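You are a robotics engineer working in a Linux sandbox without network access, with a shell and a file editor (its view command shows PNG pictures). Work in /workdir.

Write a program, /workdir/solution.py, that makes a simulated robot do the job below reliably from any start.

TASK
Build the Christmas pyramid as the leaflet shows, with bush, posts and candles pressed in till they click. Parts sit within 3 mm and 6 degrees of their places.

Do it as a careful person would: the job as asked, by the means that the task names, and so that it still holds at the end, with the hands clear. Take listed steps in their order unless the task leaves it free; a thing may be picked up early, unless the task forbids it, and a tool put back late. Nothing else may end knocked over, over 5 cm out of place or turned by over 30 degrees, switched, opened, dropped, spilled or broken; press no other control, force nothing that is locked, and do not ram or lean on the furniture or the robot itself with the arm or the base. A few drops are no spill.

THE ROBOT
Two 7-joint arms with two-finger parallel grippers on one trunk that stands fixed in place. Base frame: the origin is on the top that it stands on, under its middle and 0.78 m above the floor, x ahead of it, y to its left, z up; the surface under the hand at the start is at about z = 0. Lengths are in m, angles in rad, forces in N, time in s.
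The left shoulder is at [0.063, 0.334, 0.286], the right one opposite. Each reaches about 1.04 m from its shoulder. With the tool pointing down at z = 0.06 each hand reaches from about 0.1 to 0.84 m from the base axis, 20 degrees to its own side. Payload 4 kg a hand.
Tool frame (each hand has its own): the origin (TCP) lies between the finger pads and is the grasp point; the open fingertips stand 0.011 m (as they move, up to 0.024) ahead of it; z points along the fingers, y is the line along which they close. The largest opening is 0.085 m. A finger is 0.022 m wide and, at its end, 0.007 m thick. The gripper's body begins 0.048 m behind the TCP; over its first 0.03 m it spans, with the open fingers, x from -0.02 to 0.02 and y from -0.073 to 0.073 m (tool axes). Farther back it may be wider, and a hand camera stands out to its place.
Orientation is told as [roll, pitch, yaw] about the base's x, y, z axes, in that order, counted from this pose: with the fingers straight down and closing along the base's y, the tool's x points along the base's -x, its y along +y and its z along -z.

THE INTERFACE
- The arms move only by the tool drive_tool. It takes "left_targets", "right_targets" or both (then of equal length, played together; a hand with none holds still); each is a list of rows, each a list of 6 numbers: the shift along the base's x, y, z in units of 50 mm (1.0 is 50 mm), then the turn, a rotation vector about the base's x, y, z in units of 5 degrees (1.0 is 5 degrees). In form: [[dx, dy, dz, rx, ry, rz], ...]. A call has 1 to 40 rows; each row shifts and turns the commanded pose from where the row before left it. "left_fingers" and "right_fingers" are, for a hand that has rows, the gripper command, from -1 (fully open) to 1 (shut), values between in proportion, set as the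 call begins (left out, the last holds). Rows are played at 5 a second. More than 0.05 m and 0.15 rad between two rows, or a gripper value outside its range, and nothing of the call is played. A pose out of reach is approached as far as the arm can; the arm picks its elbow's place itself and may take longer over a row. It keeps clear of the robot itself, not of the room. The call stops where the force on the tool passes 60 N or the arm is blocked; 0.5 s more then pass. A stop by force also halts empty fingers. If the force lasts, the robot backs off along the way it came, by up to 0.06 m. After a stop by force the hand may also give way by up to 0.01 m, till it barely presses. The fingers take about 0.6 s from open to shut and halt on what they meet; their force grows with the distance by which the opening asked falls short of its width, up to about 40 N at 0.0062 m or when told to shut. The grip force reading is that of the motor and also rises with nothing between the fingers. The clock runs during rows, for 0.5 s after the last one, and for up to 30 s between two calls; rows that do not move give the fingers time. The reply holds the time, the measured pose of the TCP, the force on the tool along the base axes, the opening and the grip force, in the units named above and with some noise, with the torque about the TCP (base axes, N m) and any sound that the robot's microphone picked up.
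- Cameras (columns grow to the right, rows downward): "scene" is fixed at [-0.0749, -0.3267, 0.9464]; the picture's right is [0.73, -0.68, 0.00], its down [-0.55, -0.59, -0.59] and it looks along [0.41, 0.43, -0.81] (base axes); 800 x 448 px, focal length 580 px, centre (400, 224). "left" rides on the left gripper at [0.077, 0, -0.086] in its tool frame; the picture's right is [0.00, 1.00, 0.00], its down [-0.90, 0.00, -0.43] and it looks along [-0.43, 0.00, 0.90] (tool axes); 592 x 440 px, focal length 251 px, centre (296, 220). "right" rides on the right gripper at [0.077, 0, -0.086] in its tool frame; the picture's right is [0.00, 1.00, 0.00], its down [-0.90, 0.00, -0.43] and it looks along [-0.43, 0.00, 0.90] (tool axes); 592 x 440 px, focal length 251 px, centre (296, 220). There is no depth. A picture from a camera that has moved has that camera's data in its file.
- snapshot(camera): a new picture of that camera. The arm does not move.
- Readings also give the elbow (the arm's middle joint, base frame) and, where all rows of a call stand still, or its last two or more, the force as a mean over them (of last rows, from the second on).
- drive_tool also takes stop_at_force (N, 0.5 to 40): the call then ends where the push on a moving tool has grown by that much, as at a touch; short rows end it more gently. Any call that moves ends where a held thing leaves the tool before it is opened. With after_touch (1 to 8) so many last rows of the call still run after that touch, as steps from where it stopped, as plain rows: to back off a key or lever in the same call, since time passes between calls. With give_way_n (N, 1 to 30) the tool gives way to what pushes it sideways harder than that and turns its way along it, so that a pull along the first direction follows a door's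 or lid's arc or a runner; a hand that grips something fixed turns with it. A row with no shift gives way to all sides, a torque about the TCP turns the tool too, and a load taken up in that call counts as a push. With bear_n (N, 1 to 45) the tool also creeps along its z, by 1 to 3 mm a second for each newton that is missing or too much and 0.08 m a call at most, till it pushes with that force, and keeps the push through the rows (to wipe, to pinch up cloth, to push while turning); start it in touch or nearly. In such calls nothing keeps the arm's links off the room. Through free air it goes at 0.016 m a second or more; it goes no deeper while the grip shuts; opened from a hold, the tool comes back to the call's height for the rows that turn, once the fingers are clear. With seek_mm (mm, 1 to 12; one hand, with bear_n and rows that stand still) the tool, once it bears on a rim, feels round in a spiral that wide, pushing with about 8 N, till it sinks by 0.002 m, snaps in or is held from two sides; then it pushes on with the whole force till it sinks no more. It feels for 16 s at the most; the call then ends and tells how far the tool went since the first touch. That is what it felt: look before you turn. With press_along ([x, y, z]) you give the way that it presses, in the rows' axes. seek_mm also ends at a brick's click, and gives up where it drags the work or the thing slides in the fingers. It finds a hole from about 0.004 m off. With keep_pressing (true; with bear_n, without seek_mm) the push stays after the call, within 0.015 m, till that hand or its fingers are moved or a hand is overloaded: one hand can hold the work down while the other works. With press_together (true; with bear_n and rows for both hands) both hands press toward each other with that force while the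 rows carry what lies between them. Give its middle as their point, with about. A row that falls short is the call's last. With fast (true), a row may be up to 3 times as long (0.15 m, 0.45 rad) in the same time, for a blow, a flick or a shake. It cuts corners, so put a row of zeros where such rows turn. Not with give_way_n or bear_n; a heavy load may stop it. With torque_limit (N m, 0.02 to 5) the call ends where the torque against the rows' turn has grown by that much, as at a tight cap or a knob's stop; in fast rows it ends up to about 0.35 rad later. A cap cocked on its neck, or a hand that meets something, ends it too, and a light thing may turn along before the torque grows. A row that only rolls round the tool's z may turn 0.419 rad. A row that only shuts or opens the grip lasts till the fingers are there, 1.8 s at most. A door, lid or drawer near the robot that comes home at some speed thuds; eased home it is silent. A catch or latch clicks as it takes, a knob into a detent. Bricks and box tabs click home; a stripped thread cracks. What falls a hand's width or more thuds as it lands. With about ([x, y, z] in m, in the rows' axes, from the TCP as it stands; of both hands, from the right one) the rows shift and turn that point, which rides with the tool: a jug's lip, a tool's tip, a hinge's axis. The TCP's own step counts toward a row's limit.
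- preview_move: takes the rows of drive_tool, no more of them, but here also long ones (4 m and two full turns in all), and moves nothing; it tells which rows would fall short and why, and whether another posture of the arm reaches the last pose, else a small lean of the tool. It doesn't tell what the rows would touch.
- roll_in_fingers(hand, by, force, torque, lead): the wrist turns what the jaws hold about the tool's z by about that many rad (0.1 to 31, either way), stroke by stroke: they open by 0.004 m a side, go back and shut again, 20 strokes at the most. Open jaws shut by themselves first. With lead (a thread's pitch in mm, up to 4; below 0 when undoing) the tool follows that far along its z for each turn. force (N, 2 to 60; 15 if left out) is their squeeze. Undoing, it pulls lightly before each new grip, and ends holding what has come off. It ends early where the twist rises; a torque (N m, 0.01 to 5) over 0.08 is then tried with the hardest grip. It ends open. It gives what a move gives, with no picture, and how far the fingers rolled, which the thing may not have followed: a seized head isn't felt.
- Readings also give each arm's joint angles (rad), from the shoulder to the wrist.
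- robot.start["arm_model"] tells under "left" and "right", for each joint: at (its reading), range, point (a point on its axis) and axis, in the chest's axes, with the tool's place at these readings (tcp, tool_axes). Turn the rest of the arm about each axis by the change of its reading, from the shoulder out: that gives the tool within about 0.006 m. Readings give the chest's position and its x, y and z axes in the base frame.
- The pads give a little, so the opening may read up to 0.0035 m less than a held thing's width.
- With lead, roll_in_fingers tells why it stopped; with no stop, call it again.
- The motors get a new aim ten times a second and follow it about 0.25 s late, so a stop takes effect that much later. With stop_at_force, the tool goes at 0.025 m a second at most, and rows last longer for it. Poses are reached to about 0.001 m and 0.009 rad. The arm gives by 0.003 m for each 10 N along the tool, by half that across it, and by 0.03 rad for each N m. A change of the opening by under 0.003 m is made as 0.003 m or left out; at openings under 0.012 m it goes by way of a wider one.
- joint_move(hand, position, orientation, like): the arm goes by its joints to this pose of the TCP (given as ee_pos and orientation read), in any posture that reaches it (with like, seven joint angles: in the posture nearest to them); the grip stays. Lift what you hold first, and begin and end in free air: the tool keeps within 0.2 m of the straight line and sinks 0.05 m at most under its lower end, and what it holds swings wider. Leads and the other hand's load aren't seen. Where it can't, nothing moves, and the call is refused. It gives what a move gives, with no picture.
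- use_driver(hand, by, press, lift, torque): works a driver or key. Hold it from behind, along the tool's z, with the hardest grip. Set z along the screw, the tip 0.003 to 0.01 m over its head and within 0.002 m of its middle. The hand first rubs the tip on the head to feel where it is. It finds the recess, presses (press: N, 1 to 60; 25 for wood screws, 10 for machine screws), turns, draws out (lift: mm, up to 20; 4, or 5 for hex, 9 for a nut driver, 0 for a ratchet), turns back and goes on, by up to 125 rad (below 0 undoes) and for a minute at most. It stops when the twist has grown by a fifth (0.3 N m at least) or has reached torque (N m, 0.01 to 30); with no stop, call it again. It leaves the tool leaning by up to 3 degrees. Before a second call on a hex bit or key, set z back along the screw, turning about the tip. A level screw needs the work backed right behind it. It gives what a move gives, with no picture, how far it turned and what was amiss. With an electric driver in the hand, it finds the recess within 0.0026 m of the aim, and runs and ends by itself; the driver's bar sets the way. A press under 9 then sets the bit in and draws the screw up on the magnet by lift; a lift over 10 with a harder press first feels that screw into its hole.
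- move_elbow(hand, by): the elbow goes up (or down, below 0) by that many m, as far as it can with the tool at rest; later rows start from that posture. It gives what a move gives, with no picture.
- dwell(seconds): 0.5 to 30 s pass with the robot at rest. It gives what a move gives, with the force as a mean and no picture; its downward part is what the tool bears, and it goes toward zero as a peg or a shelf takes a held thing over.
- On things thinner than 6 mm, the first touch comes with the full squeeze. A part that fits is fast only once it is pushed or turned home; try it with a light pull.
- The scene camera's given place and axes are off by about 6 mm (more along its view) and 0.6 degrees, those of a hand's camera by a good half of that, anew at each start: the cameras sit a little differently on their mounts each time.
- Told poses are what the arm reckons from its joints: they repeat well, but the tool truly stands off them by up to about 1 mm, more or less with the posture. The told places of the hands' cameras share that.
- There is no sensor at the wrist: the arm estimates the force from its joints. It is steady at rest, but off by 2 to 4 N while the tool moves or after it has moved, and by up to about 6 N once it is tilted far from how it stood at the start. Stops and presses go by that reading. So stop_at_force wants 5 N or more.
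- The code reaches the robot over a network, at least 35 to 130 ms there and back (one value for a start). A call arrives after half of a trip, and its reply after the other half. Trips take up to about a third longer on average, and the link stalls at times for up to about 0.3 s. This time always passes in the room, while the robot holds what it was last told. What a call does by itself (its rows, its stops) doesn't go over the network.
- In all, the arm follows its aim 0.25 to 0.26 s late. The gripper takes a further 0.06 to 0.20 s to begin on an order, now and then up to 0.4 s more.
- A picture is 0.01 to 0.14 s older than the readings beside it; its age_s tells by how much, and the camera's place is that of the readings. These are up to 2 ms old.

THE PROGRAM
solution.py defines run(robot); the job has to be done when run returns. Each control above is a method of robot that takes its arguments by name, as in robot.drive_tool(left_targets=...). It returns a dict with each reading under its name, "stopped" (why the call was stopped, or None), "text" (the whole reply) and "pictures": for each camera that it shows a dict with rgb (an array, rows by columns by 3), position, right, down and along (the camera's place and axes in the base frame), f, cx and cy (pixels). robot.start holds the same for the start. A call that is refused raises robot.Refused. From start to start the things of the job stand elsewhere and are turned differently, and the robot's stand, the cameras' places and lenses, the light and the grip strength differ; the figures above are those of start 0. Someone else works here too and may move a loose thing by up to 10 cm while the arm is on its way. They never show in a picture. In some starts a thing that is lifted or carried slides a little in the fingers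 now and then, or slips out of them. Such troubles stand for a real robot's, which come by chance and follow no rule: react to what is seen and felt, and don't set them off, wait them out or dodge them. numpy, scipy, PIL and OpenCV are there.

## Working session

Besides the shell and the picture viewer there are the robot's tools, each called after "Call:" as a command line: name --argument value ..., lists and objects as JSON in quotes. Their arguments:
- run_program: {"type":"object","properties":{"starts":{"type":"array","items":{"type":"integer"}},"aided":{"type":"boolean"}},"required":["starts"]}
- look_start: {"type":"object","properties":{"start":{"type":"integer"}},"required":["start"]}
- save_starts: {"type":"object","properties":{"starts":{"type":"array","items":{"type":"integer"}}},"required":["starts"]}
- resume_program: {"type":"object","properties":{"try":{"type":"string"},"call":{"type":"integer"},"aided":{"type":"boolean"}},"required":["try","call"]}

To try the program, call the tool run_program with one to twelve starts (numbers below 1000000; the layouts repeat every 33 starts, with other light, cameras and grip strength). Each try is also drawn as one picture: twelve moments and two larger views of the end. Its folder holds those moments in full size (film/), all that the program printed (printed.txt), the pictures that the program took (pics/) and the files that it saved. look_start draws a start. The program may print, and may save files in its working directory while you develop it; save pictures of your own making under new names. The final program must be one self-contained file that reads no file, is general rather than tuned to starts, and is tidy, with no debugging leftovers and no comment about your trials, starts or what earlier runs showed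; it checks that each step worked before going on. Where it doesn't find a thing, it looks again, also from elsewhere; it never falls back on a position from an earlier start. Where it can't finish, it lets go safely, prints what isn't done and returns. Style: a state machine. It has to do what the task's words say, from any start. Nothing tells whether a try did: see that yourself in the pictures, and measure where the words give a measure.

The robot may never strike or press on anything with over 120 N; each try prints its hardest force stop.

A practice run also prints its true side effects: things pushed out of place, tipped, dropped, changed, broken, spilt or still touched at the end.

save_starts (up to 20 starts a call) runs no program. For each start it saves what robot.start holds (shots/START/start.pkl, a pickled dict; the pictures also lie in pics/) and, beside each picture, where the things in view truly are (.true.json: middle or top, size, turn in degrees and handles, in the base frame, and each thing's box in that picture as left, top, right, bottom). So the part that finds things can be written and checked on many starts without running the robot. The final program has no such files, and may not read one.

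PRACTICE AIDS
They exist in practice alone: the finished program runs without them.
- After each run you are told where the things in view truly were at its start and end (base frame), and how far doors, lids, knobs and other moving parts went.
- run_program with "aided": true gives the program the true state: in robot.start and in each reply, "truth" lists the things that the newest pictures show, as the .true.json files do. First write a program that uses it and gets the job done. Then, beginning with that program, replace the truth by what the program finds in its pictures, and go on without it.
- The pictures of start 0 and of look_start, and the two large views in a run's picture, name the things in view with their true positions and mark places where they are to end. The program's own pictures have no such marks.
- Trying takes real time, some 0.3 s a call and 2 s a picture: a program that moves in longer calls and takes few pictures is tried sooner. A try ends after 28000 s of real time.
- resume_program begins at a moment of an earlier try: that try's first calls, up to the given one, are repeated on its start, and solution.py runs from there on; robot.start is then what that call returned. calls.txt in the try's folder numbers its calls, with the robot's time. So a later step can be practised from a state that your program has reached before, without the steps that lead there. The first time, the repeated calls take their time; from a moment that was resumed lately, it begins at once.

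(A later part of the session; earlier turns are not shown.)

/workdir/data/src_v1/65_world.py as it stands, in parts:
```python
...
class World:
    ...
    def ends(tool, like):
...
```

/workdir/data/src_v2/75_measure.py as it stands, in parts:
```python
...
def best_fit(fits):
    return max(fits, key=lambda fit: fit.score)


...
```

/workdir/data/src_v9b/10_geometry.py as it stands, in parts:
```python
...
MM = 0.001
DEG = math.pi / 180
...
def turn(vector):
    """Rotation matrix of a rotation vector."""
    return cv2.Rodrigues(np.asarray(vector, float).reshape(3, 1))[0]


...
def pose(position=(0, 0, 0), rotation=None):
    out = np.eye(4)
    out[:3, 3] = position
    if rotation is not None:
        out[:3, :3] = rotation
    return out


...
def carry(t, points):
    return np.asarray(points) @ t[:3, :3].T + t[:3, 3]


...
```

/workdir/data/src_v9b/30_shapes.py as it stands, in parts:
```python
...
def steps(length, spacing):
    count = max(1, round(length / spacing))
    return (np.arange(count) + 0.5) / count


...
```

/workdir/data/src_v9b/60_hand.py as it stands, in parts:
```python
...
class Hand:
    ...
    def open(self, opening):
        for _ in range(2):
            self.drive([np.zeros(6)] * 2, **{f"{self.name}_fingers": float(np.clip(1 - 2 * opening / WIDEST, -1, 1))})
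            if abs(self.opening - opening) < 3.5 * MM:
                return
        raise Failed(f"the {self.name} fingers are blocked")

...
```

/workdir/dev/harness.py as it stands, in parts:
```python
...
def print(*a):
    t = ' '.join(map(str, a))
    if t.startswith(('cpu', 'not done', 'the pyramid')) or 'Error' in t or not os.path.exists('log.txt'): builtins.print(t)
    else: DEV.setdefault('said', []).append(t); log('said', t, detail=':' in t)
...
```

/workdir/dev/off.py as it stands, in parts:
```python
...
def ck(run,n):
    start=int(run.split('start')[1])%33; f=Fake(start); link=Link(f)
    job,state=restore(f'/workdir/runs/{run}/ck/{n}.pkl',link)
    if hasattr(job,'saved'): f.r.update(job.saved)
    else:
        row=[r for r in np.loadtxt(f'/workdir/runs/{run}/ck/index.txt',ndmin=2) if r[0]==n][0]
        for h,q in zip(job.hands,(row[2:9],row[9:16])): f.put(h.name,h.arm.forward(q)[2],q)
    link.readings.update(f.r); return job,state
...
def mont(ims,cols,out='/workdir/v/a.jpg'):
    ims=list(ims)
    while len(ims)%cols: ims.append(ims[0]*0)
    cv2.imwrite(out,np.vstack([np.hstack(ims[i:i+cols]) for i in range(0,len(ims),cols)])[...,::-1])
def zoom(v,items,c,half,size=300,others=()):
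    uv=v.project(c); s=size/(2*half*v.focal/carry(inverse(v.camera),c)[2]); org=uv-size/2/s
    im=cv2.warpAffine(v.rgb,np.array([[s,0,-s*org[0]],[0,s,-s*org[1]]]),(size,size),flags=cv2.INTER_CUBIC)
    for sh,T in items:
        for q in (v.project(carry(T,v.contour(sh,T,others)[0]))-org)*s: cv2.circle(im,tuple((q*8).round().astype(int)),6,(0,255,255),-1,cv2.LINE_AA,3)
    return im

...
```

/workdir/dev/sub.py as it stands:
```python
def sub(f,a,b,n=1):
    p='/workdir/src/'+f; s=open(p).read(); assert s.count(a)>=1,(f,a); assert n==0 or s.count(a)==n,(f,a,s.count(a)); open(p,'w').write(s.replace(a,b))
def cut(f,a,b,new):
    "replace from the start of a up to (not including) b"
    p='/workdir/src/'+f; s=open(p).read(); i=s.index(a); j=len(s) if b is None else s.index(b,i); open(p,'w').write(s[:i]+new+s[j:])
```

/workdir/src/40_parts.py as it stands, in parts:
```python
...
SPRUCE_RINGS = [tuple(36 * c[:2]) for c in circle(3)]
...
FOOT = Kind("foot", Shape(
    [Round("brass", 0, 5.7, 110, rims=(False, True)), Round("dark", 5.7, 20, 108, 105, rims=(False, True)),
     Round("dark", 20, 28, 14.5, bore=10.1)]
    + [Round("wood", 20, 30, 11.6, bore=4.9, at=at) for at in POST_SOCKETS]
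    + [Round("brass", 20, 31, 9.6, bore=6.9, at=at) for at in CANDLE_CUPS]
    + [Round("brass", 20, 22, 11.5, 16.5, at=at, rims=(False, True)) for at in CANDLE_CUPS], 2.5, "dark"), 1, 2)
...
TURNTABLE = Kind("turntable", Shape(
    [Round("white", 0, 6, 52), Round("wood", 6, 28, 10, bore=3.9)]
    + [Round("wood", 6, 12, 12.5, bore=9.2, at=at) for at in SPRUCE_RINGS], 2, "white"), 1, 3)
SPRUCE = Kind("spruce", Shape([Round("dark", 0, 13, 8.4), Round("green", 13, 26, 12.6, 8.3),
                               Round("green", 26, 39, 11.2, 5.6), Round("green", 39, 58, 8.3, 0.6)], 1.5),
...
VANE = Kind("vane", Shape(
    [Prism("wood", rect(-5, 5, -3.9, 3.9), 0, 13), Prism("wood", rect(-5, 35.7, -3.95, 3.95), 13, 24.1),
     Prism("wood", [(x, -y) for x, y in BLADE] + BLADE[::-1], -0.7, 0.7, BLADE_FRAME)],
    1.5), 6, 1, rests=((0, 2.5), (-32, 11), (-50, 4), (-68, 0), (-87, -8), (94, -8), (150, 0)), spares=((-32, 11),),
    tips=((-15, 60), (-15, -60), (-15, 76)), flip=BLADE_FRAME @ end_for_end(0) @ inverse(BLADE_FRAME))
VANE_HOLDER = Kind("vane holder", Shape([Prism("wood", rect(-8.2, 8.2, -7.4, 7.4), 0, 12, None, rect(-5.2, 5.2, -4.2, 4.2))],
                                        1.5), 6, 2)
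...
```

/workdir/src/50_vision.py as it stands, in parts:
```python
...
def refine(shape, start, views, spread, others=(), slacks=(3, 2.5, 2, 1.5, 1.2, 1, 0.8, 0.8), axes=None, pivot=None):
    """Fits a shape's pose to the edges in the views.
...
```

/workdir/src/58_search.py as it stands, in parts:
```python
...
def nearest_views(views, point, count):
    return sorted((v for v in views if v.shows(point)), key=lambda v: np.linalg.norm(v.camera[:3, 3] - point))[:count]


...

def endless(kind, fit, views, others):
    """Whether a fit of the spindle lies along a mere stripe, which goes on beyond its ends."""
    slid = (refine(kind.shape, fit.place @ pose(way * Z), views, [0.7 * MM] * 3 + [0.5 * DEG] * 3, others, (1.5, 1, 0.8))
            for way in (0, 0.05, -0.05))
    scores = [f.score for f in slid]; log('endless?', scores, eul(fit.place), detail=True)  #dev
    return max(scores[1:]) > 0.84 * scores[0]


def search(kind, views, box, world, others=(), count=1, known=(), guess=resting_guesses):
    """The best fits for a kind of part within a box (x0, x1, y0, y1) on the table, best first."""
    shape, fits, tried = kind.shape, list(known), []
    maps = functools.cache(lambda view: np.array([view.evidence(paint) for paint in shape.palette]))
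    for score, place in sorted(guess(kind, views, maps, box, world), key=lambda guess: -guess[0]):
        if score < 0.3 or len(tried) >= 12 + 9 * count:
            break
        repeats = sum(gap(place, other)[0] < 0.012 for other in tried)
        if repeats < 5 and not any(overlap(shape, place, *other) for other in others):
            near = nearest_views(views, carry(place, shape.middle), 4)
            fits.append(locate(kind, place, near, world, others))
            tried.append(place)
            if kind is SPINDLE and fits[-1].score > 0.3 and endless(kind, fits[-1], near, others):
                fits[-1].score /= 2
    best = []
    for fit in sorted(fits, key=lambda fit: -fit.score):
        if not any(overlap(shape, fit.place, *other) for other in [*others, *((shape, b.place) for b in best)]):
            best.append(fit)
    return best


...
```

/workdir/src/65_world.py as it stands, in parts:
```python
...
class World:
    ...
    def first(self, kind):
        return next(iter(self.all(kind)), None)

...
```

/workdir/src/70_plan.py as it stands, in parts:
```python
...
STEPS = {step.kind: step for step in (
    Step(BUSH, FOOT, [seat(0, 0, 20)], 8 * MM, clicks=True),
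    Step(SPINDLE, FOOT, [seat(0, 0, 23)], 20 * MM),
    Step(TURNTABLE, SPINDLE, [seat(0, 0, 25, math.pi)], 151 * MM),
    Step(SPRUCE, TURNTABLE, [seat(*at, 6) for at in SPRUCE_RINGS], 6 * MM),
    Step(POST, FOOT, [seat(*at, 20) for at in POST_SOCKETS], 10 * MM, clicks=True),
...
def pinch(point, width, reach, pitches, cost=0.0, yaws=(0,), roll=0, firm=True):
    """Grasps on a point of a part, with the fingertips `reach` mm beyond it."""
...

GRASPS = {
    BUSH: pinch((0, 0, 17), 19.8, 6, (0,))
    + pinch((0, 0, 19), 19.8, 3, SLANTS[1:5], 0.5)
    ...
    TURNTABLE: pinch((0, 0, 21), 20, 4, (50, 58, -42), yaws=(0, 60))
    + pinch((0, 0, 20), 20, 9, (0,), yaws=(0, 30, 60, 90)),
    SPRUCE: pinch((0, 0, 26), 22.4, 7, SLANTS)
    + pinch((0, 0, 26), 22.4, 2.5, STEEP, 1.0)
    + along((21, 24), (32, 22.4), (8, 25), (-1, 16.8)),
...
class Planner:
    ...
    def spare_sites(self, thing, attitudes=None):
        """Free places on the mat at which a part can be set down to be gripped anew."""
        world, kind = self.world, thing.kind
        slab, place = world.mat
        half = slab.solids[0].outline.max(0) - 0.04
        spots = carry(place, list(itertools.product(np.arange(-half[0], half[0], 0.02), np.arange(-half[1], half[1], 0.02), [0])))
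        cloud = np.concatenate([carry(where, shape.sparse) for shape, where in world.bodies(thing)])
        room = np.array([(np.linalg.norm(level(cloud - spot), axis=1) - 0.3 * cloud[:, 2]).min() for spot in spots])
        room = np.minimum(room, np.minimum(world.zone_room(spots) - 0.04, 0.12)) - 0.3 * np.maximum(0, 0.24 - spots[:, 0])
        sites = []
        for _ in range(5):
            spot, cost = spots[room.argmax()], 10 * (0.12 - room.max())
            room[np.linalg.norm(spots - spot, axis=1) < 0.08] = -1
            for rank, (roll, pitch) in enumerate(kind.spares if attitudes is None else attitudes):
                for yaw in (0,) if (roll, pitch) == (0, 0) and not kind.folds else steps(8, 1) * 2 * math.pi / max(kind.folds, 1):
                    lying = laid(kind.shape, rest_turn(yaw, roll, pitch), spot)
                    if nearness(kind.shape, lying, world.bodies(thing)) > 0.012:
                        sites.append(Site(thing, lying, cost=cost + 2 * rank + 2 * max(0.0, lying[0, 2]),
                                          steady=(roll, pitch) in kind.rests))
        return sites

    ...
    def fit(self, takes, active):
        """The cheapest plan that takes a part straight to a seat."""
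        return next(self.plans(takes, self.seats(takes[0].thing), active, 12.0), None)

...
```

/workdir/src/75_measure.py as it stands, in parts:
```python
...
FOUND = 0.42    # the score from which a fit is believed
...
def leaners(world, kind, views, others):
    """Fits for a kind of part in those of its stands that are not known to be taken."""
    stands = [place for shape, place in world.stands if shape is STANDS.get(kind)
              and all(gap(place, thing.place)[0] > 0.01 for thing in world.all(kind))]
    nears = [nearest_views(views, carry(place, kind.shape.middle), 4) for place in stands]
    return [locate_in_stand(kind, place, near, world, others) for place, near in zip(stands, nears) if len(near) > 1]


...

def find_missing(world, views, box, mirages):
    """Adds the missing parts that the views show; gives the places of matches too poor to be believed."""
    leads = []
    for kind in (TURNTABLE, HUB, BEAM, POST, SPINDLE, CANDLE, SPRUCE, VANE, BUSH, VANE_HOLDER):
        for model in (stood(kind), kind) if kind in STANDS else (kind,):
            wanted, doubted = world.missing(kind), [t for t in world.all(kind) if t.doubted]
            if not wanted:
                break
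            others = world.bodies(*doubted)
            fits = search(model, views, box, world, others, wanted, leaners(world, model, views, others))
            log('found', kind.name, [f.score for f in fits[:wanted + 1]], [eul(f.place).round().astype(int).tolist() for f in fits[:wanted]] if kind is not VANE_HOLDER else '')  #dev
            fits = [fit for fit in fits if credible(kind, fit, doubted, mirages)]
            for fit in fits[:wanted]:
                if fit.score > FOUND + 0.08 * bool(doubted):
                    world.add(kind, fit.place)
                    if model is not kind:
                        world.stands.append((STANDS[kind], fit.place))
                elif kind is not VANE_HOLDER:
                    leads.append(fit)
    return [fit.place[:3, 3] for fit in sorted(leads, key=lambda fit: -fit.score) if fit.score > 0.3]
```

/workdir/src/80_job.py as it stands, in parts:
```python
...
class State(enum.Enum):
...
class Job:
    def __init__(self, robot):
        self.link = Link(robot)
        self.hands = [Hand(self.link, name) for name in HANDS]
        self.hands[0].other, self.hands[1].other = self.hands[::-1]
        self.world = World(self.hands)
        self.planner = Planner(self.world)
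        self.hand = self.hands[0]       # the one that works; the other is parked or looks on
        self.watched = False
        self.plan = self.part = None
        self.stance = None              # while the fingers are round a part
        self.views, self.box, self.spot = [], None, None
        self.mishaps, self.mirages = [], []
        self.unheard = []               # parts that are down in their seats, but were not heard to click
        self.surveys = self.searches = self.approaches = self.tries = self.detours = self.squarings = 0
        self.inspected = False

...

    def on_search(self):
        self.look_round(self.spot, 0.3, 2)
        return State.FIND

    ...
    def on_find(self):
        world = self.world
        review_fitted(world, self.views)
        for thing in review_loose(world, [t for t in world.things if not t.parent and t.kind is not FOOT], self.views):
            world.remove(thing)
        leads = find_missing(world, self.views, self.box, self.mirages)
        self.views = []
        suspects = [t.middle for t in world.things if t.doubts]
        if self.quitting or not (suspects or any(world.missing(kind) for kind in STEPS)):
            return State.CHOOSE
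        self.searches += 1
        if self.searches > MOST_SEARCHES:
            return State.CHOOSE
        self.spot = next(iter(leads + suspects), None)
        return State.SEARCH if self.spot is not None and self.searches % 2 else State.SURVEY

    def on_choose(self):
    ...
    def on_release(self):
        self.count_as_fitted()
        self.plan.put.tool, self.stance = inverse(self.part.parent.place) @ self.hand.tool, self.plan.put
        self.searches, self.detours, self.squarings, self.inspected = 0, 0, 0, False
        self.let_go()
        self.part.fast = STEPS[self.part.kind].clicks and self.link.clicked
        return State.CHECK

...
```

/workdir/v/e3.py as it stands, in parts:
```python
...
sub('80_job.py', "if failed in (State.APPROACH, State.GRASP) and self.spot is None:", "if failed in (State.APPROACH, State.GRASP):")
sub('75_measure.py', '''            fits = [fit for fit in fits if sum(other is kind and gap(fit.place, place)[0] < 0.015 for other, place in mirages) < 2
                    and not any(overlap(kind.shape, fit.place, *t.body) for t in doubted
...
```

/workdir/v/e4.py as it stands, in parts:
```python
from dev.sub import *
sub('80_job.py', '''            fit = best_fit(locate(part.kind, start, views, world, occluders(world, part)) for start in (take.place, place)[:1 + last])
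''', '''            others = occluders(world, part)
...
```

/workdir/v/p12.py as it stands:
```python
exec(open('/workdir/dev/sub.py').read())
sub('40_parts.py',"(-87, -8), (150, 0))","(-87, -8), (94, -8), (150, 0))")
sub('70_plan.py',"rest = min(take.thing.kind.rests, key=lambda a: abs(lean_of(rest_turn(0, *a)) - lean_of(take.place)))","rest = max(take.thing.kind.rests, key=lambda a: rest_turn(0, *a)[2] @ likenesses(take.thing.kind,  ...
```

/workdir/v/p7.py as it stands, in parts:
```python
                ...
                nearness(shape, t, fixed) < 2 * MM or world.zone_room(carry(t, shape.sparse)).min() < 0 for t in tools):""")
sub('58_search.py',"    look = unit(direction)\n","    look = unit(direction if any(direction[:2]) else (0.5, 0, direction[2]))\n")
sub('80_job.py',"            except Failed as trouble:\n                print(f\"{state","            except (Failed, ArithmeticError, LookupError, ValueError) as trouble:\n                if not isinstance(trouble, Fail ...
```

```bash
cd /workdir && cat dev/harness.py dev/drops.py v/t46.py v/t31.py; ls runs | tail -8; df -h /workdir | tail -1
```

```text
# ======== development harness
import glob, os, pickle, time, traceback
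np.set_printoptions(precision=2, suppress=True, linewidth=250)
DEV = dict(calls=0, t=0, pics=0, t0=time.time())
def fmt(a):
    if isinstance(a, (float, np.floating)): return '%.2f' % a
    if isinstance(a, np.ndarray): return '[' + ' '.join(('%.2f' if abs(a).max() < 3 else '%.1f') % x for x in a.ravel()) + ']'
    if isinstance(a, (list, tuple)): return '(' + ' '.join(map(fmt, a)) + ')'
    return str(a)
def log(*a, detail=False):
    with open('log.txt', 'a') as f: f.write('%d/%d %s' % (DEV['calls'], DEV['t'], '~' * bool(detail)) + ' '.join(map(fmt, a)) + '\n')
import builtins
def print(*a):
    t = ' '.join(map(str, a))
    if t.startswith(('cpu', 'not done', 'the pyramid')) or 'Error' in t or not os.path.exists('log.txt'): builtins.print(t)
    else: DEV.setdefault('said', []).append(t); log('said', t, detail=':' in t)
def eul(T): return np.r_[T[:3, 3] * 1000, Rotation.from_matrix(T[:3, :3]).as_euler('xyz') / DEG]
def tooleul(T): return np.r_[T[:3, 3] * 1000, Rotation.from_matrix(T[:3, :3] @ DOWN).as_euler('xyz') / DEG].round().astype(int).tolist()
def show(tag, v, items, others=(), c=None, size=360):
    sh, T = items[-1]; half = max(0.035, min(sh.radius * 1.15, 0.09)) if c is None else 0.045
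    c = carry(T, sh.middle) if c is None else c
    uv = v.project(c); s = size / (2 * half * v.focal / max(0.03, carry(inverse(v.camera), c)[2])); org = uv - size / 2 / s
    im = cv2.warpAffine(v.rgb, np.array([[s, 0, -s * org[0]], [0, s, -s * org[1]]]), (size, size), flags=cv2.INTER_CUBIC)
    for sh, T in items:
        for q in (v.project(carry(T, v.contour(sh, T, [o for o in others if o[0] is not sh or o[1] is not T])[0])) - org) * s:
            if 0 < q.min() and q.max() < size: cv2.circle(im, tuple((q * 8).round().astype(int)), 6, (0, 255, 255), -1, cv2.LINE_AA, 3)
    DEV['pics'] += 1; name = '%04d_%03d_%s' % (DEV['calls'], DEV['pics'] % 1000, tag)
    cv2.putText(im, name, (3, 12), 0, 0.45, (255, 255, 0), 1)
    os.makedirs('o', exist_ok=True); cv2.imwrite('o/' + name + '.jpg', im[..., ::-1])
def truth_of(link, thing):
    T = [t for t in link.readings.get('truth') or [] if thing.kind.name in t['name']]
    if not T or thing.kind.name == 'vane holder': return ''
    t = min(T, key=lambda t: np.linalg.norm(thing.middle - t['centre']))
    return ('truth', (t['centre'] - thing.middle) * 1000, t['yaw'], t['tilt'])
def named():
    d = {k: v for k, v in globals().items() if isinstance(v, Kind)}
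    d.update({k + '.shape': v.shape for k, v in list(d.items())})
    d.update({'stand ' + k.name: v for k, v in STANDS.items()})
    d.update({'step%d' % i: s for i, s in enumerate(STEPS.values())})
    d.update({k: v for k, v in globals().items() if isinstance(v, type) and v.__module__ == Kind.__module__})
    d.update({'State.' + s.name: s for s in State})
    return d
def checkpoint(job, state):
    if state.name not in ('CHOOSE', 'INSERT', 'ALIGN', 'FIND', 'RECOVER') or DEV.get('last') == DEV['calls']: return
    DEV['last'] = DEV['calls']
    ids = {id(v): k for k, v in named().items()}; ids[id(job.link)] = 'link'
    class P(pickle.Pickler):
        def persistent_id(s, o): return ids.get(id(o))
        def reducer_override(s, o):
            if id(type(o)) in ids and not isinstance(o, (type, enum.Enum)): return object.__new__, (type(o),), o.__dict__
            return NotImplemented
    os.makedirs('ck', exist_ok=True); views = job.views
    with open('ck/%d.pkl' % DEV['calls'], 'wb') as f: job.saved = {k: v for k, v in job.link.readings.items() if k != 'pictures'}; P(f).dump((job, state))
    r = job.link.readings
    with open('ck/index.txt', 'a') as f: f.write(' '.join(map(str, [DEV['calls'], r['t'], *r['left_joint angles'], *r['right_joint angles']])) + '\n')
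    log('--', state.name, 'cpu %.0f real %.0f' % (time.process_time(), time.time() - DEV['t0']), detail=True)
    if state.name == 'CHOOSE' and sum(bool(t.parent) for t in job.world.things) >= STOP: raise Stop()
class Stop(BaseException): pass
def restore(path, link):
    d = named(); d['link'] = link
    class U(pickle.Unpickler):
        def persistent_load(s, k): return d.get(k, Link)
    job, state = U(open(path, 'rb')).load()
    for k in ('detours', 'approaches'): job.__dict__.setdefault(k, 0)
    job.__dict__.setdefault('unheard', []); job.planner.__dict__.setdefault('jams', 0)
    for h in job.hands: h.__dict__.setdefault('girth', job.plan.grasp.width if job.plan else None)
    if job.plan: job.plan.take.site.__dict__.setdefault('aside', 0 * Z)
    for t in job.world.things: t.__dict__.setdefault('doubts', 2 * t.__dict__.pop('doubted', 0))
    return job, state
_call = Link.call
def call(self, control, **a):
    try: r = _call(self, control, **a)
    except Failed as e: log('REFUSED', e); raise
    DEV['calls'] += 1; DEV['t'] = self.readings['t']
    if r.get('stopped') or r.get('heard'): log('  !', control, r.get('stopped'), r.get('heard'), detail=not r.get('stopped') and r.get('heard') == 'snap')
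    return r
Link.call = call
def run(robot):
    try:
        if robot.start['t'] > 0:
            r = robot.start; key = np.r_[r['t'], r['left_joint angles'], r['right_joint angles']]
            found = [(np.abs((row[1:] - key) * np.r_[0.01, np.ones(14)]).sum(), os.path.dirname(f), int(row[0])) for f in glob.glob('/workdir/runs/*/ck/index.txt') for row in np.loadtxt(f, ndmin=2)]
            d, folder, n = min(found); log('resume', d * 1000, folder, n)
            link = Link(robot); job, state = restore('%s/%d.pkl' % (folder, n), link); DEV['calls'] = n
            if 'experiment' in globals(): return experiment(job, state)
            job.run(state)
        else: Job(robot).run()
    except Stop: pass
    except Exception:
        log(traceback.format_exc()); print(traceback.format_exc()[-300:])
    print('cpu %.0f real %.0f' % (time.process_time(), time.time() - DEV['t0']))

# practice only: let parts fall on the way, to try the recovery
import random
DROP = dict(p=dict(bush=.6, spindle=.6, turntable=.9, spruce=.05, post=.3, beam=.6, candle=.05, hub=.3, vane=.15), done=set(), armed=None, rng=random.Random(), kinds=None)
def let_fall(hand):
    part = hand.load; DROP['armed'] = None
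    log('DROP', part.kind.name, eul(hand.held))
    hand.link.call('drive_tool', **{hand.name + '_targets': [[0] * 6] * 3, hand.name + '_fingers': 1 - 2 * (hand.opening + 0.012) / WIDEST})
    hand.shut()
_mj = Hand.move_joints
def move_joints(self, goal, joints, splits=3):
    if self.load and DROP['armed'] is self.load:
        DROP['armed'] = None
        share = DROP['rng'].random() * 0.95
        if share > 0.08:
            q = self.joints + share * (joints - self.joints); _mj(self, self.arm.forward(q)[2], q)
        let_fall(self)
    return _mj(self, goal, joints, splits)
Hand.move_joints = move_joints
_grasp = Job.on_grasp
def on_grasp(self):
    state = _grasp(self); k = self.part.kind.name; n = sum(bool(t.parent) for t in self.world.things)
    if n not in DROP['done'] and DROP['rng'].random() < DROP['p'][k]: DROP['armed'] = self.part
    DROP['done'].add(n)
    return state
Job.on_grasp = on_grasp
# go on with the other steps where one cannot be done
SKIP = set()
NEEDS = {BUSH: (SPINDLE, TURNTABLE, SPRUCE, BEAM, HUB, VANE), SPINDLE: (TURNTABLE, SPRUCE, BEAM, HUB, VANE), TURNTABLE: (SPRUCE,), POST: (BEAM,), HUB: (VANE,)}
_undone, _missing, _finish = Job.undone, World.missing, Job.on_finish
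Job.undone = lambda self: [k for k in _undone(self) if k not in SKIP]
World.missing = lambda self, kind: 0 if kind in SKIP else _missing(self, kind)
def on_finish(self):
    left = self.undone()
    if left and not self.quitting and self.world.mat and not self.hand.load:
        log('SKIP', left[0].name); builtins.print('skipped', left[0].name); SKIP.update((left[0], *NEEDS.get(left[0], ()))); self.searches = 0
        return State.CHOOSE
    return _finish(self)
Job.on_finish = on_finish
# run:ck:kind[:p] search test
exec(open('/workdir/dev/off.py').read())
import warnings; warnings.simplefilter('ignore')
K={k.name:k for k in STEPS}; ims=[]
_log=log
def log(*a,detail=False):
    if a[0] in os.environ.get('L',''): _log(*a)
for a in sys.argv[1:]:
    run,n,k,*p=a.split(':'); job,st=ck(run,int(n)); w=job.world; kind=K[k]; views=job.views
    review_fitted(w,views)
    for t in review_loose(w,[t for t in w.things if not t.parent and t.kind is not FOOT],views): w.remove(t)
    if not w.missing(kind): w.remove(w.loose(kind)[-1])
    t0=time.process_time(); others=w.bodies(*[t for t in w.all(kind) if t.doubted])
    fits=search(kind,views,job.box,w,others,1,(),perched_guesses if p else resting_guesses)
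    builtins.print(a,len(views),[(round(f.score,2),carry(f.place,kind.shape.middle*1000/1000).round(3).tolist(),round(lean_of(f.place)/DEG)) for f in fits[:3]],'%.0fs'%(time.process_time()-t0))
    if fits:
        c=carry(fits[0].place,kind.shape.middle); vs=nearest_views(views,c,2); ims+=[zoom(v,[(kind.shape,fits[0].place)],c,max(.05,kind.shape.radius*1.2)) for v in vs]
if ims: mont(ims,4)
exec(open('/workdir/dev/mc.py').read().replace("if __name__=='__main__'","if 0"))
for a in sys.argv[1:]:
    run,n=a.split(':'); job,st=ck(run,int(n))
    if st.name=='FIND': job.on_find()
    kind=job.undone()[0]; t=job.world.loose(kind)[0]; e=eul(t.place); t0=time.process_time(); job.on_choose(); p=job.plan
    builtins.print(a,fmt(e),p and (p.hand.name,tooleul(p.grasp.tool),p.grasp.width,round(p.take.cost,1)),chain(job,t),'%.1f'%(time.process_time()-t0))
035_start304
035_start305
035_start306
035_start307
035_start308
035_start309
035_start310
035_start311
/dev/vda        252G   35G   47G  43% /
```

```bash
cd /workdir && cat dev/sub.py && cat dev/off.py && sed -n 1,200p dev/mc.py
```

```text
def sub(f,a,b,n=1):
    p='/workdir/src/'+f; s=open(p).read(); assert s.count(a)>=1,(f,a); assert n==0 or s.count(a)==n,(f,a,s.count(a)); open(p,'w').write(s.replace(a,b))
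def cut(f,a,b,new):
    "replace from the start of a up to (not including) b"
    p='/workdir/src/'+f; s=open(p).read(); i=s.index(a); j=len(s) if b is None else s.index(b,i); open(p,'w').write(s[:i]+new+s[j:])
# offline: load the dev build and a checkpoint.  from dev.off import *
import sys,os
sys.argv=sys.argv
exec(compile(open('/workdir/solution.py').read(),'solution.py','exec'))
exec(open('/workdir/dev/fake.py').read())
def log(*a,detail=False): print(' '.join(map(fmt,a)))
def ck(run,n):
    start=int(run.split('start')[1])%33; f=Fake(start); link=Link(f)
    job,state=restore(f'/workdir/runs/{run}/ck/{n}.pkl',link)
    if hasattr(job,'saved'): f.r.update(job.saved)
    else:
        row=[r for r in np.loadtxt(f'/workdir/runs/{run}/ck/index.txt',ndmin=2) if r[0]==n][0]
        for h,q in zip(job.hands,(row[2:9],row[9:16])): f.put(h.name,h.arm.forward(q)[2],q)
    link.readings.update(f.r); return job,state
import json
def pic(run,name):
    p=json.load(open(f'/workdir/runs/{run}/pics/{name}.json')); p['rgb']=cv2.imread(f'/workdir/runs/{run}/pics/{name}.png')[...,::-1].copy(); return p
def mont(ims,cols,out='/workdir/v/a.jpg'):
    ims=list(ims)
    while len(ims)%cols: ims.append(ims[0]*0)
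    cv2.imwrite(out,np.vstack([np.hstack(ims[i:i+cols]) for i in range(0,len(ims),cols)])[...,::-1])
def zoom(v,items,c,half,size=300,others=()):
    uv=v.project(c); s=size/(2*half*v.focal/carry(inverse(v.camera),c)[2]); org=uv-size/2/s
    im=cv2.warpAffine(v.rgb,np.array([[s,0,-s*org[0]],[0,s,-s*org[1]]]),(size,size),flags=cv2.INTER_CUBIC)
    for sh,T in items:
        for q in (v.project(carry(T,v.contour(sh,T,others)[0]))-org)*s: cv2.circle(im,tuple((q*8).round().astype(int)),6,(0,255,255),-1,cv2.LINE_AA,3)
    return im

def pic_names(run):
    "call number -> picture name"
    import glob
    names=sorted((os.path.basename(n)[:-5] for n in glob.glob(f'/workdir/runs/{run}/pics/*.json')),key=lambda n:int(n.split('_')[0]))[3:]
    snaps=[int(l.split()[0]) for l in open(f'/workdir/runs/{run}/calls.txt') if 'snapshot' in l]
    return dict(zip(snaps,names)) if len(snaps)==len(names) else {}
# python3 dev/mc.py KIND scatter|drop seed n : dead ends of the planner for a part lying at random
exec(open('/workdir/dev/off.py').read())
def log(*a,**k): pass
K={k.name:k for k in STEPS}
def stage(run,kind):
    "the last CHOOSE checkpoint at which this kind is next"
    if kind is BUSH:
        job=stage(run,SPINDLE); b=job.world.first(BUSH); b.parent=b.seat=None; b.fast=False; return job
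    L=open(f'/workdir/runs/{run}/log.txt').read().split('\n'); n=None
    for i,l in enumerate(L):
        if '-- CHOOSE' in l: c=l.split('/')[0]
        if ' PLAN bush' in l: continue
        if f' PLAN {kind.name} ' in l and 'seat None' not in l: n=c
    return ck(run,int(n))[0]
def draw_case(job,kind,mode,rng):
    w=job.world; t=w.loose(kind)[-1]; fy=w.first(FOOT).place[1,3]
    if kind is VANE:
        for o in w.loose(kind)[:-1]: w.things.remove(o)
    while True:
        if mode=='scatter' and kind is BEAM: p=np.array([rng.uniform(.07,.25),fy+rng.uniform(-.2,.22),0]); att=[(0,0)]
        elif mode=='scatter' and kind in (TURNTABLE,SPRUCE): p=np.array([rng.uniform(.12,.58),fy+rng.uniform(-.44,-.15),0]); att=[(0,0)]
        elif mode=='scatter' and kind in (BUSH,HUB): p=np.array([rng.uniform(.16,.52),fy+rng.uniform(.08,.28),0]); att=[(0,0)]
        elif mode=='scatter': p=np.array([rng.uniform(.165,.535),fy+rng.uniform(.27,.48),0]); att=[(-32,11),(-32,11),(-32,11),(-50,4),(-87,-8),(94,-8)]
        else:
            p=np.array([rng.uniform(.15,.52),fy+rng.uniform(-.3,.35),0])
            if mode=='near': p=np.array([rng.uniform(.05,.2),rng.uniform(-.3,.4),0])
            if mode=='foot': a=rng.uniform(0,7); p=np.array([.36,fy,0])+.14*rng.uniform(0,1)**.5*np.array([math.cos(a),math.sin(a),0])
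            att=[(-32,11),(-32,11),(150,0),(150,0),(-87,-8),(94,-8)] if kind is VANE else kind.rests
        a=att[rng.integers(len(att))]; T=laid(kind.shape,rest_turn(rng.uniform(0,7),*a),p+.03*Z)
        for _ in range(4): T=shifted(T,-w.height(kind.shape,T)*Z*.999)
        if math.dist(p[:2],w.first(FOOT).place[:2,3])<.1: T=laid(kind.shape,T[:3,:3],p+.03*Z)
        for _ in range(12*(mode=='foot' and T[2,3]>.025 and kind is not BUSH)):
            if nearness(kind.shape,T,w.bodies(t))<=.0004: T=shifted(T,.001*Z)
        if nearness(kind.shape,T,w.bodies(t))>.0004 and w.zone_room(carry(T,kind.shape.sparse)).min()>.002 and w.robot_room(kind.shape,T,[])>.01: t.place=T; return t,a
def settle(w,t,a):
    p=t.place; m=carry(p,t.kind.shape.middle); T=laid(t.kind.shape,rest_turn(math.atan2(p[1,0],p[0,0]),*a),np.r_[m[:2],.03])
    for _ in range(4): T=shifted(T,-w.height(t.kind.shape,T)*Z*.999)
    t.place=T
def reaches(w,h,goal):
    vias=[pose((x,y*h.side,0.38),tool_turn(math.pi+yaw*h.side)) for yaw in (0,-1.3,1.3) for x,y in ((0.42,0.2),(0.36,0.48))]
    return any(any(routes(w,h,v,h.arm.best(v)[0],goal,m)) for m in (.02,.011) for v in vias)
def travels(job,p):
    w,h,r=job.world,p.hand,job.link.readings; old=dict(r); o=h.other
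    r[h.name+'_grip_width']=p.take.opening; r[o.name+'_joint angles']=o.arm.best(o.parking)[0]
    ok=reaches(w,h,shifted(p.take.tool,BACK*p.take.away)); t=p.take.site.thing
    if ok and p.grasp.width:
        r[h.name+'_grip_width']=p.grasp.width; h.load,h.grip=t,inverse(p.take.tool)@p.take.place
        ok=reaches(w,h,shifted(p.take.tool,p.take.site.rise*Z)); h.load=None
    r.update(old); return ok
def chain(job,t):
    w,P=job.world,job.planner; seq=[]; P.failures=[]
    for _ in range(6):
        job.searches=0; job.plan=None
        st=job.on_choose()
        if st is not State.APPROACH: return seq+['DEAD']
        p=job.plan; o=p.take.site.thing
        if not travels(job,p): seq.append('NOWAY'); P.failures.append((p.hand,p.take.tool)); continue
        if p.put.site.seat is not None: return seq+['fit']
        if not p.grasp.width and getattr(p,'shove',None) is not None: seq.append('drag'); o.place=shifted(o.place,p.shove); o.place=shifted(o.place,-w.height(*o.body)*Z)
        elif not p.grasp.width: seq.append('flat'); settle(w,o,(-32,11) if o.place[2,1]<0 else (150,0))
        else:
            seq.append('move' if o is t else 'clear'); o.place=p.put.place
            if not p.put.site.steady: seq[-1]='tip'; settle(w,o,o.kind.spares[0] if o.kind.spares else (0,0))
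    return seq+['LOOP']
print=lambda *a:None
if __name__=='__main__':
    kind,mode,seed,n=K[sys.argv[1]],sys.argv[2],int(sys.argv[3]),int(sys.argv[4]); only=list(map(int,sys.argv[5:]))
    runs=['034_start212','034_start213','034_start214','034_start215','034_start216','034_start219','034_start221']
    for i in only or range(seed,seed+n):
        job=stage(runs[i%len(runs)],kind); t,a=draw_case(job,kind,mode,np.random.default_rng(i)); e=eul(t.place).round().astype(int).tolist(); t0=time.process_time()
        builtins.print(i,e,'fy %.2f'%job.world.first(FOOT).place[1,3],' '.join(chain(job,t)),'%.0fs'%(time.process_time()-t0),flush=True)
```

```bash
cd /workdir && cat src/30_shapes.py; cat ev.sh lg.sh
```

```text
# ---------------------------------------------------------------- solids

SIDES = 16


def circle(count):
    angle = np.arange(count) * 2 * math.pi / count
    return np.stack([np.cos(angle), np.sin(angle), 0 * angle], 1)


def steps(length, spacing):
    count = max(1, round(length / spacing))
    return (np.arange(count) + 0.5) / count


class Round:
    """A cylinder or cone along z, perhaps bored; sizes in mm."""

    def __init__(self, paint, z0, z1, r0, r1=None, bore=0.0, at=(0, 0), rims=(True, True)):
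        self.paint, self.rims = paint, rims
        self.z0, self.z1, self.r0, self.bore = z0 * MM, z1 * MM, r0 * MM, bore * MM
        self.r1 = self.r0 if r1 is None else r1 * MM
        self.at = np.array([at[0], at[1], 0.0]) * MM
        self.slope = (self.r0 - self.r1) / (self.z1 - self.z0)

    def planes(self):
        side = circle(SIDES) + self.slope * Z
        reach = side @ self.at + self.r0 * math.cos(math.pi / SIDES) + self.slope * self.z0
        norm = math.hypot(1, self.slope)
        return np.r_[side / norm, [Z, -Z]], np.r_[reach / norm, self.z1, -self.z0]

    def edges(self, spacing):
        """Rows of point, tangent and the normals of the two faces that meet there."""
        for z, radius, face, drawn in ((self.z0, self.r0, -Z, self.rims[0]), (self.z1, self.r1, Z, self.rims[1])):
            for r, bored in ((radius, False), (self.bore, True)):
                if drawn and r > 1.2 * MM:
                    out = circle(int(np.clip(2 * math.pi * r / spacing, 10, 90)))
                    flat = np.tile(face, (len(out), 1))
                    yield np.stack([self.at + z * Z + r * out, np.cross(Z, out), flat,
                                    flat if bored else unit(out + self.slope * Z)], 1)

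    def flanks(self, spacing):
        """Rows of axis point, radius and slope, from which the outline is found for any eye."""
        share = steps(self.z1 - self.z0, spacing)
        return np.c_[self.at + np.outer(self.z0 + share * (self.z1 - self.z0), Z),
                     self.r0 + share * (self.r1 - self.r0), np.full(len(share), self.slope)]

    def skin(self, spacing):
        levels = np.linspace(0, 1, 2 + int((self.z1 - self.z0) / spacing))
        rings = [(self.z0 + s * (self.z1 - self.z0), self.r0 + s * (self.r1 - self.r0)) for s in levels]
        rings += [(self.z1, r) for r in np.arange(self.r1 - spacing, self.bore, -spacing)]
        return np.concatenate([self.at + z * Z + r * circle(6 + int(2 * math.pi * r / spacing)) for z, r in rings])


class Prism:
    """A convex outline (counterclockwise) drawn up along the z of a frame; sizes in mm."""

    def __init__(self, paint, outline, z0, z1, frame=None, hole=None):
        self.paint, self.z0, self.z1 = paint, z0 * MM, z1 * MM
        self.frame = np.eye(4) if frame is None else frame
        self.outline = np.c_[np.array(outline) * MM, np.zeros(len(outline))]
        self.hole = None if hole is None else np.c_[np.array(hole) * MM, np.zeros(len(hole))]
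        self.out = np.cross(unit(np.roll(self.outline, -1, 0) - self.outline), Z)

    def planes(self):
        normals = np.r_[self.out, [Z, -Z]] @ self.frame[:3, :3].T
        return normals, np.r_[(self.out * self.outline).sum(1), self.z1, -self.z0] + normals @ self.frame[:3, 3]

    def edges(self, spacing):
        lines = []
        for i, (a, b) in enumerate(zip(self.outline, np.roll(self.outline, -1, 0))):
            lines += [(a + self.z0 * Z, b + self.z0 * Z, -Z, self.out[i]),
                      (a + self.z1 * Z, b + self.z1 * Z, Z, self.out[i])]
            if self.z1 - self.z0 > 4 * MM:
                lines.append((a + self.z0 * Z, a + self.z1 * Z, self.out[i - 1], self.out[i]))
        if self.hole is not None:
            lines += [(a + self.z1 * Z, b + self.z1 * Z, Z, Z) for a, b in zip(self.hole, np.roll(self.hole, -1, 0))]
        for a, b, n1, n2 in lines:
            points = carry(self.frame, a + np.outer(steps(np.linalg.norm(b - a), spacing), b - a))
            rest = np.array([unit(b - a), n1, n2]) @ self.frame[:3, :3].T
            yield np.concatenate([points[:, None], np.tile(rest, (len(points), 1, 1))], 1)

    def flanks(self, spacing):
        return np.zeros((0, 5))

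    def skin(self, spacing):
        middle = self.outline.mean(0)
        rim = np.concatenate([np.linspace(a, b, 1 + int(np.linalg.norm(b - a) / spacing), endpoint=False)
                              for a, b in zip(self.outline, np.roll(self.outline, -1, 0))])
        levels = np.linspace(self.z0, self.z1, 2 + int((self.z1 - self.z0) / spacing))
        inner = middle + (rim[::2] - middle) * 0.4 + self.z1 * Z
        return carry(self.frame, np.concatenate([rim + z * Z for z in levels] + [inner]))


def turned(paint, profile):
    """The smooth run of cones through these heights and radii."""
    return [Round(paint, z0, z1, r0, r1, rims=(False, False)) for (z0, r0), (z1, r1) in itertools.pairwise(profile)]


def rect(x0, x1, y0, y1):
    return [(x0, y0), (x1, y0), (x1, y1), (x0, y1)]


class Shape:
    """A rigid thing made of convex solids."""

    def __init__(self, solids, spacing=2.0, paint=None):
        self.solids, spacing = solids, spacing * MM
        edges = [(e, s.paint) for s in solids for e in s.edges(spacing)]
        flanks = [(s.flanks(spacing), s.paint) for s in solids]
        self.edges = np.concatenate([e for e, _ in edges])
        self.flanks = np.concatenate([f for f, _ in flanks])
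        self.paints = np.array([p for rows, p in edges + flanks + flanks for _ in rows])
        self.palette, counts = np.unique(self.paints, return_counts=True)
        self.main_paint = paint or self.palette[counts.argmax()]
        planes = [s.planes() for s in solids]
        self.normals = np.concatenate([n for n, _ in planes])
        self.reaches = np.concatenate([r for _, r in planes])
        self.firsts = np.cumsum([0] + [len(r) for _, r in planes[:-1]])
        self.skin, self.sparse = (np.concatenate([s.skin(pitch) for s in solids]) for pitch in (5 * MM, 20 * MM))
        self.hulls = [s.skin(8 * MM) for s in solids]
        self.middle = (self.skin.min(0) + self.skin.max(0)) / 2
        self.radius = np.linalg.norm(self.skin - self.middle, axis=1).max()

    def distance(self, points):
        """A lower bound of each point's distance from the shape; negative inside."""
        return np.maximum.reduceat(points @ self.normals.T - self.reaches, self.firsts, 1).min(1)

    def hides(self, points, eye):
        """Whether the shape stands between each point and the eye."""
        ray = eye - points
        depth = self.reaches - 0.15 * MM - points @ self.normals.T
        rate = ray @ self.normals.T
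        cross = depth / np.where(abs(rate) < 1e-12, 1e-12, rate)
        enter = np.maximum.reduceat(np.where(rate < -1e-12, cross, 0), self.firsts, 1)
        leave = np.minimum.reduceat(np.where(rate < -1e-12, 1, cross), self.firsts, 1)
        return (np.maximum(enter, 0) < np.minimum(leave, 1)).any(1)

    def contour(self, eye):
        """Edge points that an eye sees, with tangents, outward directions (zero on creases) and paints."""
        point, tangent, n1, n2 = self.edges.transpose(1, 0, 2)
        front1, front2 = ((eye - point) * n1).sum(1) > 0, ((eye - point) * n2).sum(1) > 0
        points, tangents, seen = [point], [tangent], [front1 | front2]
        outward = [(n1 + n2) * (front1 != front2)[:, None]]
        axis, radius, slope = self.flanks[:, :3], self.flanks[:, 3], self.flanks[:, 4]
        look = eye - axis
        cosine = (radius - slope * look[:, 2]) / np.maximum(np.hypot(look[:, 0], look[:, 1]), 1e-9)
        for side in (-1, 1):
            angle = np.arctan2(look[:, 1], look[:, 0]) + side * np.arccos(np.clip(cosine, -1, 1))
            out = np.stack([np.cos(angle), np.sin(angle), 0 * angle], 1)
            points.append(axis + radius[:, None] * out)
            tangents.append(unit(Z - slope[:, None] * out))
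            outward.append(out + slope[:, None] * Z)
            seen.append(abs(cosine) < 1)
        points, keep = np.concatenate(points), np.flatnonzero(np.concatenate(seen))
        keep = keep[~self.hides(points[keep], eye)]
        return points[keep], np.concatenate(tangents)[keep], np.concatenate(outward)[keep], self.paints[keep]


def middles(bodies):
    """The middles of some bodies; a body is a shape with its pose."""
    return np.array([place[:3, :3] @ shape.middle + place[:3, 3] for shape, place in bodies]).reshape(-1, 3)
#!/bin/bash
# ev.sh run from to : events only
W=${W:-125} ./lg.sh $1 ${2:-52} ${3:-99999} | grep -E 'DROP|FAILED|SKIP|said|found|gone|REPLAN|seat None|FLATTEN|  !|Error|stuck|replann|UNWATCH|SQUARE|REFUSED'"${X:+|$X}" | grep -vE 'holder|found [a-z]* \(\) \(\)|thud|slipped out|found [a-z]* \(0\.[0-3]' | sed 's/grasp.*//; s/joint_move was refused: //' | awk '{k=$0; sub(/^[^ ]* /,"",k); if(k==p){n++} else {if(n)print "   x" n; n=0; print}; p=k}'
#!/bin/bash
# lg.sh run [from-call] [to-call] [all] : compact log ('all' = with detail lines)
uniq /workdir/runs/$1/log.txt | sed 's/stopped in row [0-9]* ([a-z]* hand): //; s/; the commanded pose.*//; s/ None//g; s/-0\.00/0/g; s/0\.00/0/g; s/-0\.0\([] ]\)/0\1/g; s/, / /g' | awk -F/ -v n=${2:-0} -v m=${3:-99999} '!(($1+0<n || $1+0>m) && $1 ~ /^[0-9]+$/)' | { if [ -n "$4" ]; then cat; else grep -v '^[0-9/]* ~'; fi; } | cut -c1-${W:-170}
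```

```bash
cd /workdir && cat > /tmp/e1.py <<'E'
exec(open('/workdir/dev/sub.py').read())
cut('58_search.py','def endless(','def search(','''def endless(kind, fit, views, others):
    """Whether a fit of the spindle lies along a mere stripe, which goes on beyond its ends."""
    here, *beyond = (refine(kind.shape, fit.place @ pose(way * Z), views, [0.7 * MM] * 3 + [0.5 * DEG] * 3, others, (1.5, 1, 0.8))
                     for way in (0, 0.05, -0.05))
    return best_fit(beyond).score > 0.84 * here.score


''')
sub('75_measure.py','''def find_missing(world, views, box, mirages):
    """Adds the missing parts that the views show; gives the places of matches too poor to be believed."""''',
'''def perchers(world, kind, views, box, others):
    """Fits for a kind of part that has come to rest on others, if the box is small enough for such a search."""
    if kind not in STEPS or box[3] - box[2] > 0.5:
        return []
    return [fit for fit in search(kind, views, box, world, others, guess=perched_guesses) if fit.score > FOUND + 0.08]


def find_missing(world, views, box, mirages):
    """Adds the missing parts that the views show; gives the places of matches too poor to be believed."""''')
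sub('75_measure.py','''            fits = search(model, views, box, world, others, wanted, leaners(world, model, views, others))
''','''            known = leaners(world, model, views, others) + perchers(world, model, views, box, others)
            fits = search(model, views, box, world, others, wanted, known)
''')
sub('80_job.py','''        self.spot = next(iter(leads + suspects), None)
        return State.SEARCH if self.spot is not None and self.searches % 2 else State.SURVEY
''','''        self.spot = min([*leads, *suspects, world.first(FOOT).middle],
                        key=lambda spot: sum(math.dist(spot, searched) < 0.06 for searched in self.searched))
        return State.SEARCH if self.searches % 2 else State.SURVEY
''')
sub('80_job.py','''    def on_search(self):
        self.look_round''','''    def on_search(self):
        self.searched.append(self.spot)
        self.look_round''')
sub('80_job.py','''        self.mishaps, self.mirages = [], []
''','''        self.mishaps, self.mirages, self.searched = [], [], []
''')
sub('80_job.py','''        self.searches, self.detours, self.squarings, self.inspected = 0, 0, 0, False
''','''        self.searches, self.searched, self.detours, self.squarings, self.inspected = 0, [], 0, 0, False
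''')
E
python3 /tmp/e1.py && sed -i "s/job.__dict__.setdefault('unheard', \[\]);/job.__dict__.setdefault('unheard', []); job.__dict__.setdefault('searched', []);/" dev/harness.py && ./build.sh dev && time python3 v/t31.py 035_start303:199 035_start307:380 035_start308:70 035_start309:116 035_start304:207 2>&1 | cut -c1-220
```

```text
2860 solution.py
035_start303:199 [468.8 -245.9 57.4 44.5 61.1 45.7] None ['DEAD'] 48.2
035_start307:380 [218.6 104.0 22.3 -169.3 83.6 82.2] ('left', [18, 0, 38, 0, 55, 0], 0.0224, np.float64(0.3)) ['fit'] 3.3
035_start308:70 [424.7 -86.8 39.0 1.3 -1.6 -58.6] ('right', [0, 0, 35, 0, 0, 0], 0.0198, np.float64(0.1)) ['fit'] 9.9
Traceback (most recent call last):
  File "/workdir/v/t31.py", line 5, in <module>
    kind=job.undone()[0]; t=job.world.loose(kind)[0]; e=eul(t.place); t0=time.process_time(); job.on_choose(); p=job.plan
                            ~~~~~~~~~~~~~~~~~~~~~^^^
IndexError: list index out of range
real	1m55.275s
user	2m21.148s
sys	0m1.027s
```

```bash
cd /workdir && cat > /tmp/e2.py <<'E'
exec(open('/workdir/dev/sub.py').read())
sub('70_plan.py','''GRASPS = {
''','''def by_rim(radius, *spots):
    """Grasps on the two faces of a disc, each at a bearing from its -y axis and with the disc's thickness there."""
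    return [grasp for (bearing, width), (yaw, way) in itertools.product(spots, ((0, 1), (180, -1)))
            for grasp in pinch(turn(Z * bearing * DEG) @ (0, -radius, width / 2), width, 8, (way * bearing,), 1.0, (yaw,), 90, False)]


GRASPS = {
''')
sub('70_plan.py','''    + pinch((0, 0, 20), 20, 9, (0,), yaws=(0, 30, 60, 90)),
''','''    + pinch((0, 0, 20), 20, 9, (0,), yaws=(0, 30, 60, 90))
    + by_rim(45, (-45, 12), (-30, 12), (-15, 12), (12, 6), (30, 6), (48, 6)),
''')
sub('40_parts.py','''for at in SPRUCE_RINGS], 2, "white"), 1, 3)''','''for at in SPRUCE_RINGS], 2, "white"),
    1, 3, tips=((0, 30), (0, -30), (0, 50), (0, -50)))''')
sub('70_plan.py','''                for yaw in (0,) if (roll, pitch) == (0, 0) and not kind.folds else steps(8, 1) * 2 * math.pi / max(kind.folds, 1):
''','''                folds = kind.folds if (roll, pitch) == (0, 0) else 1
                for yaw in steps(8, 1) * 2 * math.pi / folds if folds else (0,):
''')
s=open('/workdir/dev/mc.py').read()
s=s.replace("if kind is VANE else kind.rests","if kind is VANE else [(0,153),(0,-157),(0,0)] if kind is TURNTABLE else kind.rests")
open('/workdir/dev/mc.py','w').write(s)
E
python3 /tmp/e2.py; ./build.sh dev; export OMP_NUM_THREADS=1 OPENBLAS_NUM_THREADS=1; (timeout 500 python3 v/t31.py 035_start303:199 035_start304:207 2>&1 | cut -c1-220) & timeout 500 python3 dev/mc.py turntable drop 0 12 2>&1 | cut -c1-200; wait; ./lg.sh 035_start309 90 135 | head -30
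```

```text
2869 solution.py
0 [297, 470, 38, 180, -23, -147] fy 0.12 DEAD 0s
1 [260, -101, 63, 180, 27, 152] fy -0.08 tip clear fit 2s
2 [372, 293, 9, 0, 0, 75] fy 0.12 fit 0s
3 [185, -220, 42, 180, 27, 53] fy -0.08 DEAD 0s
4 [216, 16, 9, 0, 0, -77] fy -0.08 fit 1s
5 [488, 172, 38, 180, 27, 18] fy -0.08 tip fit 2s
6 [277, 264, 38, -180, -23, -159] fy 0.12 DEAD 0s
7 [248, -15, 38, 180, -23, -1] fy 0.12 DEAD 1s
8 [266, 267, 42, 180, 27, 136] fy -0.08 tip fit 1s
9 [179, -180, 38, 180, -23, 153] fy 0.12 NOWAY NOWAY NOWAY NOWAY NOWAY NOWAY LOOP 21s
10 [275, 56, 42, -180, 27, -80] fy -0.08 tip fit 1s
11 [203, -54, 38, -180, -23, -168] fy -0.08 NOWAY NOWAY NOWAY NOWAY NOWAY NOWAY LOOP 18s
035_start303:199 [468.8 -245.9 57.4 44.5 61.1 45.7] ('right', [-18, 0, 116, 0, -48, 0], 0.016, np.float64(0.5)) ['clear', 'tip', 'fit'] 11.8
035_start304:207 [405.2 -205.2 38.9 -169.3 -19.5 115.3] None ['DEAD'] 1.5
92/182   top press True 0.42
92/182 PLAN spindle right seat 0 cost 0.07 0.02 grasp (0 0 129 0 0 0) take (470 -329 138 0 0 -123) 24 put (360 -79 161 0 0 -45) 24
105/202 DROP spindle [470.5 -329.5 188.0 0.3 0.1 -123.3]
106/203   ! drive_tool thud
107/205 FAILED ALIGN the spindle slipped out
116/231 found spindle (0.31 0.24) ((542 -128 0 0 0 4))
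116/231 found spindle (0.53 0.51) ((509 -262 12 -107 79 -17))
116/231 found vane holder (0.28 0.26) 
116/231 said no way to take a spindle to its place
125/279 found vane holder (0.29 0.24) 
125/279 said no way to take a spindle to its place
134/317 found vane holder (0.28 0.19) 
134/317 said no way to take a spindle to its place
```

```bash
cd /workdir && cat > v/t47.py <<'E'
# run:ck : on_find with log, picture of what was added
exec(open('/workdir/dev/off.py').read())
import warnings; warnings.simplefilter('ignore')
def log(*a,detail=False):
    if a[0] in ('found','gone','stuck?') : builtins.print(' '.join(map(fmt,a))[:200])
def show(*a,**k): pass
ims=[]
for a in sys.argv[1:]:
    run,n=a.split(':'); job,st=ck(run,int(n)); views=job.views; old=list(job.world.things); t0=time.process_time()
    s=job.on_find(); builtins.print(a,s,job.spot,'%.0fs'%(time.process_time()-t0))
    items=[(t.kind.shape,t.place) for t in job.world.things if t not in old and t.kind is not VANE_HOLDER]
    for sh,T in items:
        c=carry(T,sh.middle); ims+=[zoom(v,[(sh,T)],c,max(.05,sh.radius*1.2)) for v in nearest_views(views,c,2)]
    if not items and job.spot is not None: ims+=[zoom(v,[],job.spot,.12) for v in nearest_views(views,job.spot,4)]
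if ims: mont(ims,4)
E
python3 v/t47.py 035_start309:116; python3 v/t45.py 035_start309:116:470,-329,60,110 2>&1 | tail -2; cat v/t45.py
```

```text
found spindle (0.31 0.24) ((542 -128 0 0 0 4))
found spindle (0.39 0.27) ((471 -329 9 3 -4 -11))
found vane holder (0.28 0.26) 
035_start309:116 State.SEARCH [ 0.47 -0.33  0.01] 23s
# run:ck:x,y,z,half ... : one row of 4 crops per case, with the loose parts of the next kind drawn
exec(open('/workdir/dev/off.py').read())
def log(*a,**k): pass
ims=[]
for a in sys.argv[1:]:
    run,n,c=a.split(':'); job,st=ck(run,int(n)); views=job.views; c=np.array(c.split(','),float)*MM
    if st.name=='FIND': job.on_find()
    items=[t.body for t in job.world.things if not t.parent and t.kind is not FOOT and math.dist(t.middle,c[:3])<c[3]+.03]
    vs=nearest_views(views,c[:3],4); row=[zoom(v,items if k%2 else [],c[:3],c[3]) for k,v in enumerate(vs)]
    ims+=row+[np.zeros((300,300,3),np.uint8)]*(4-len(row))
mont(ims,4)
```

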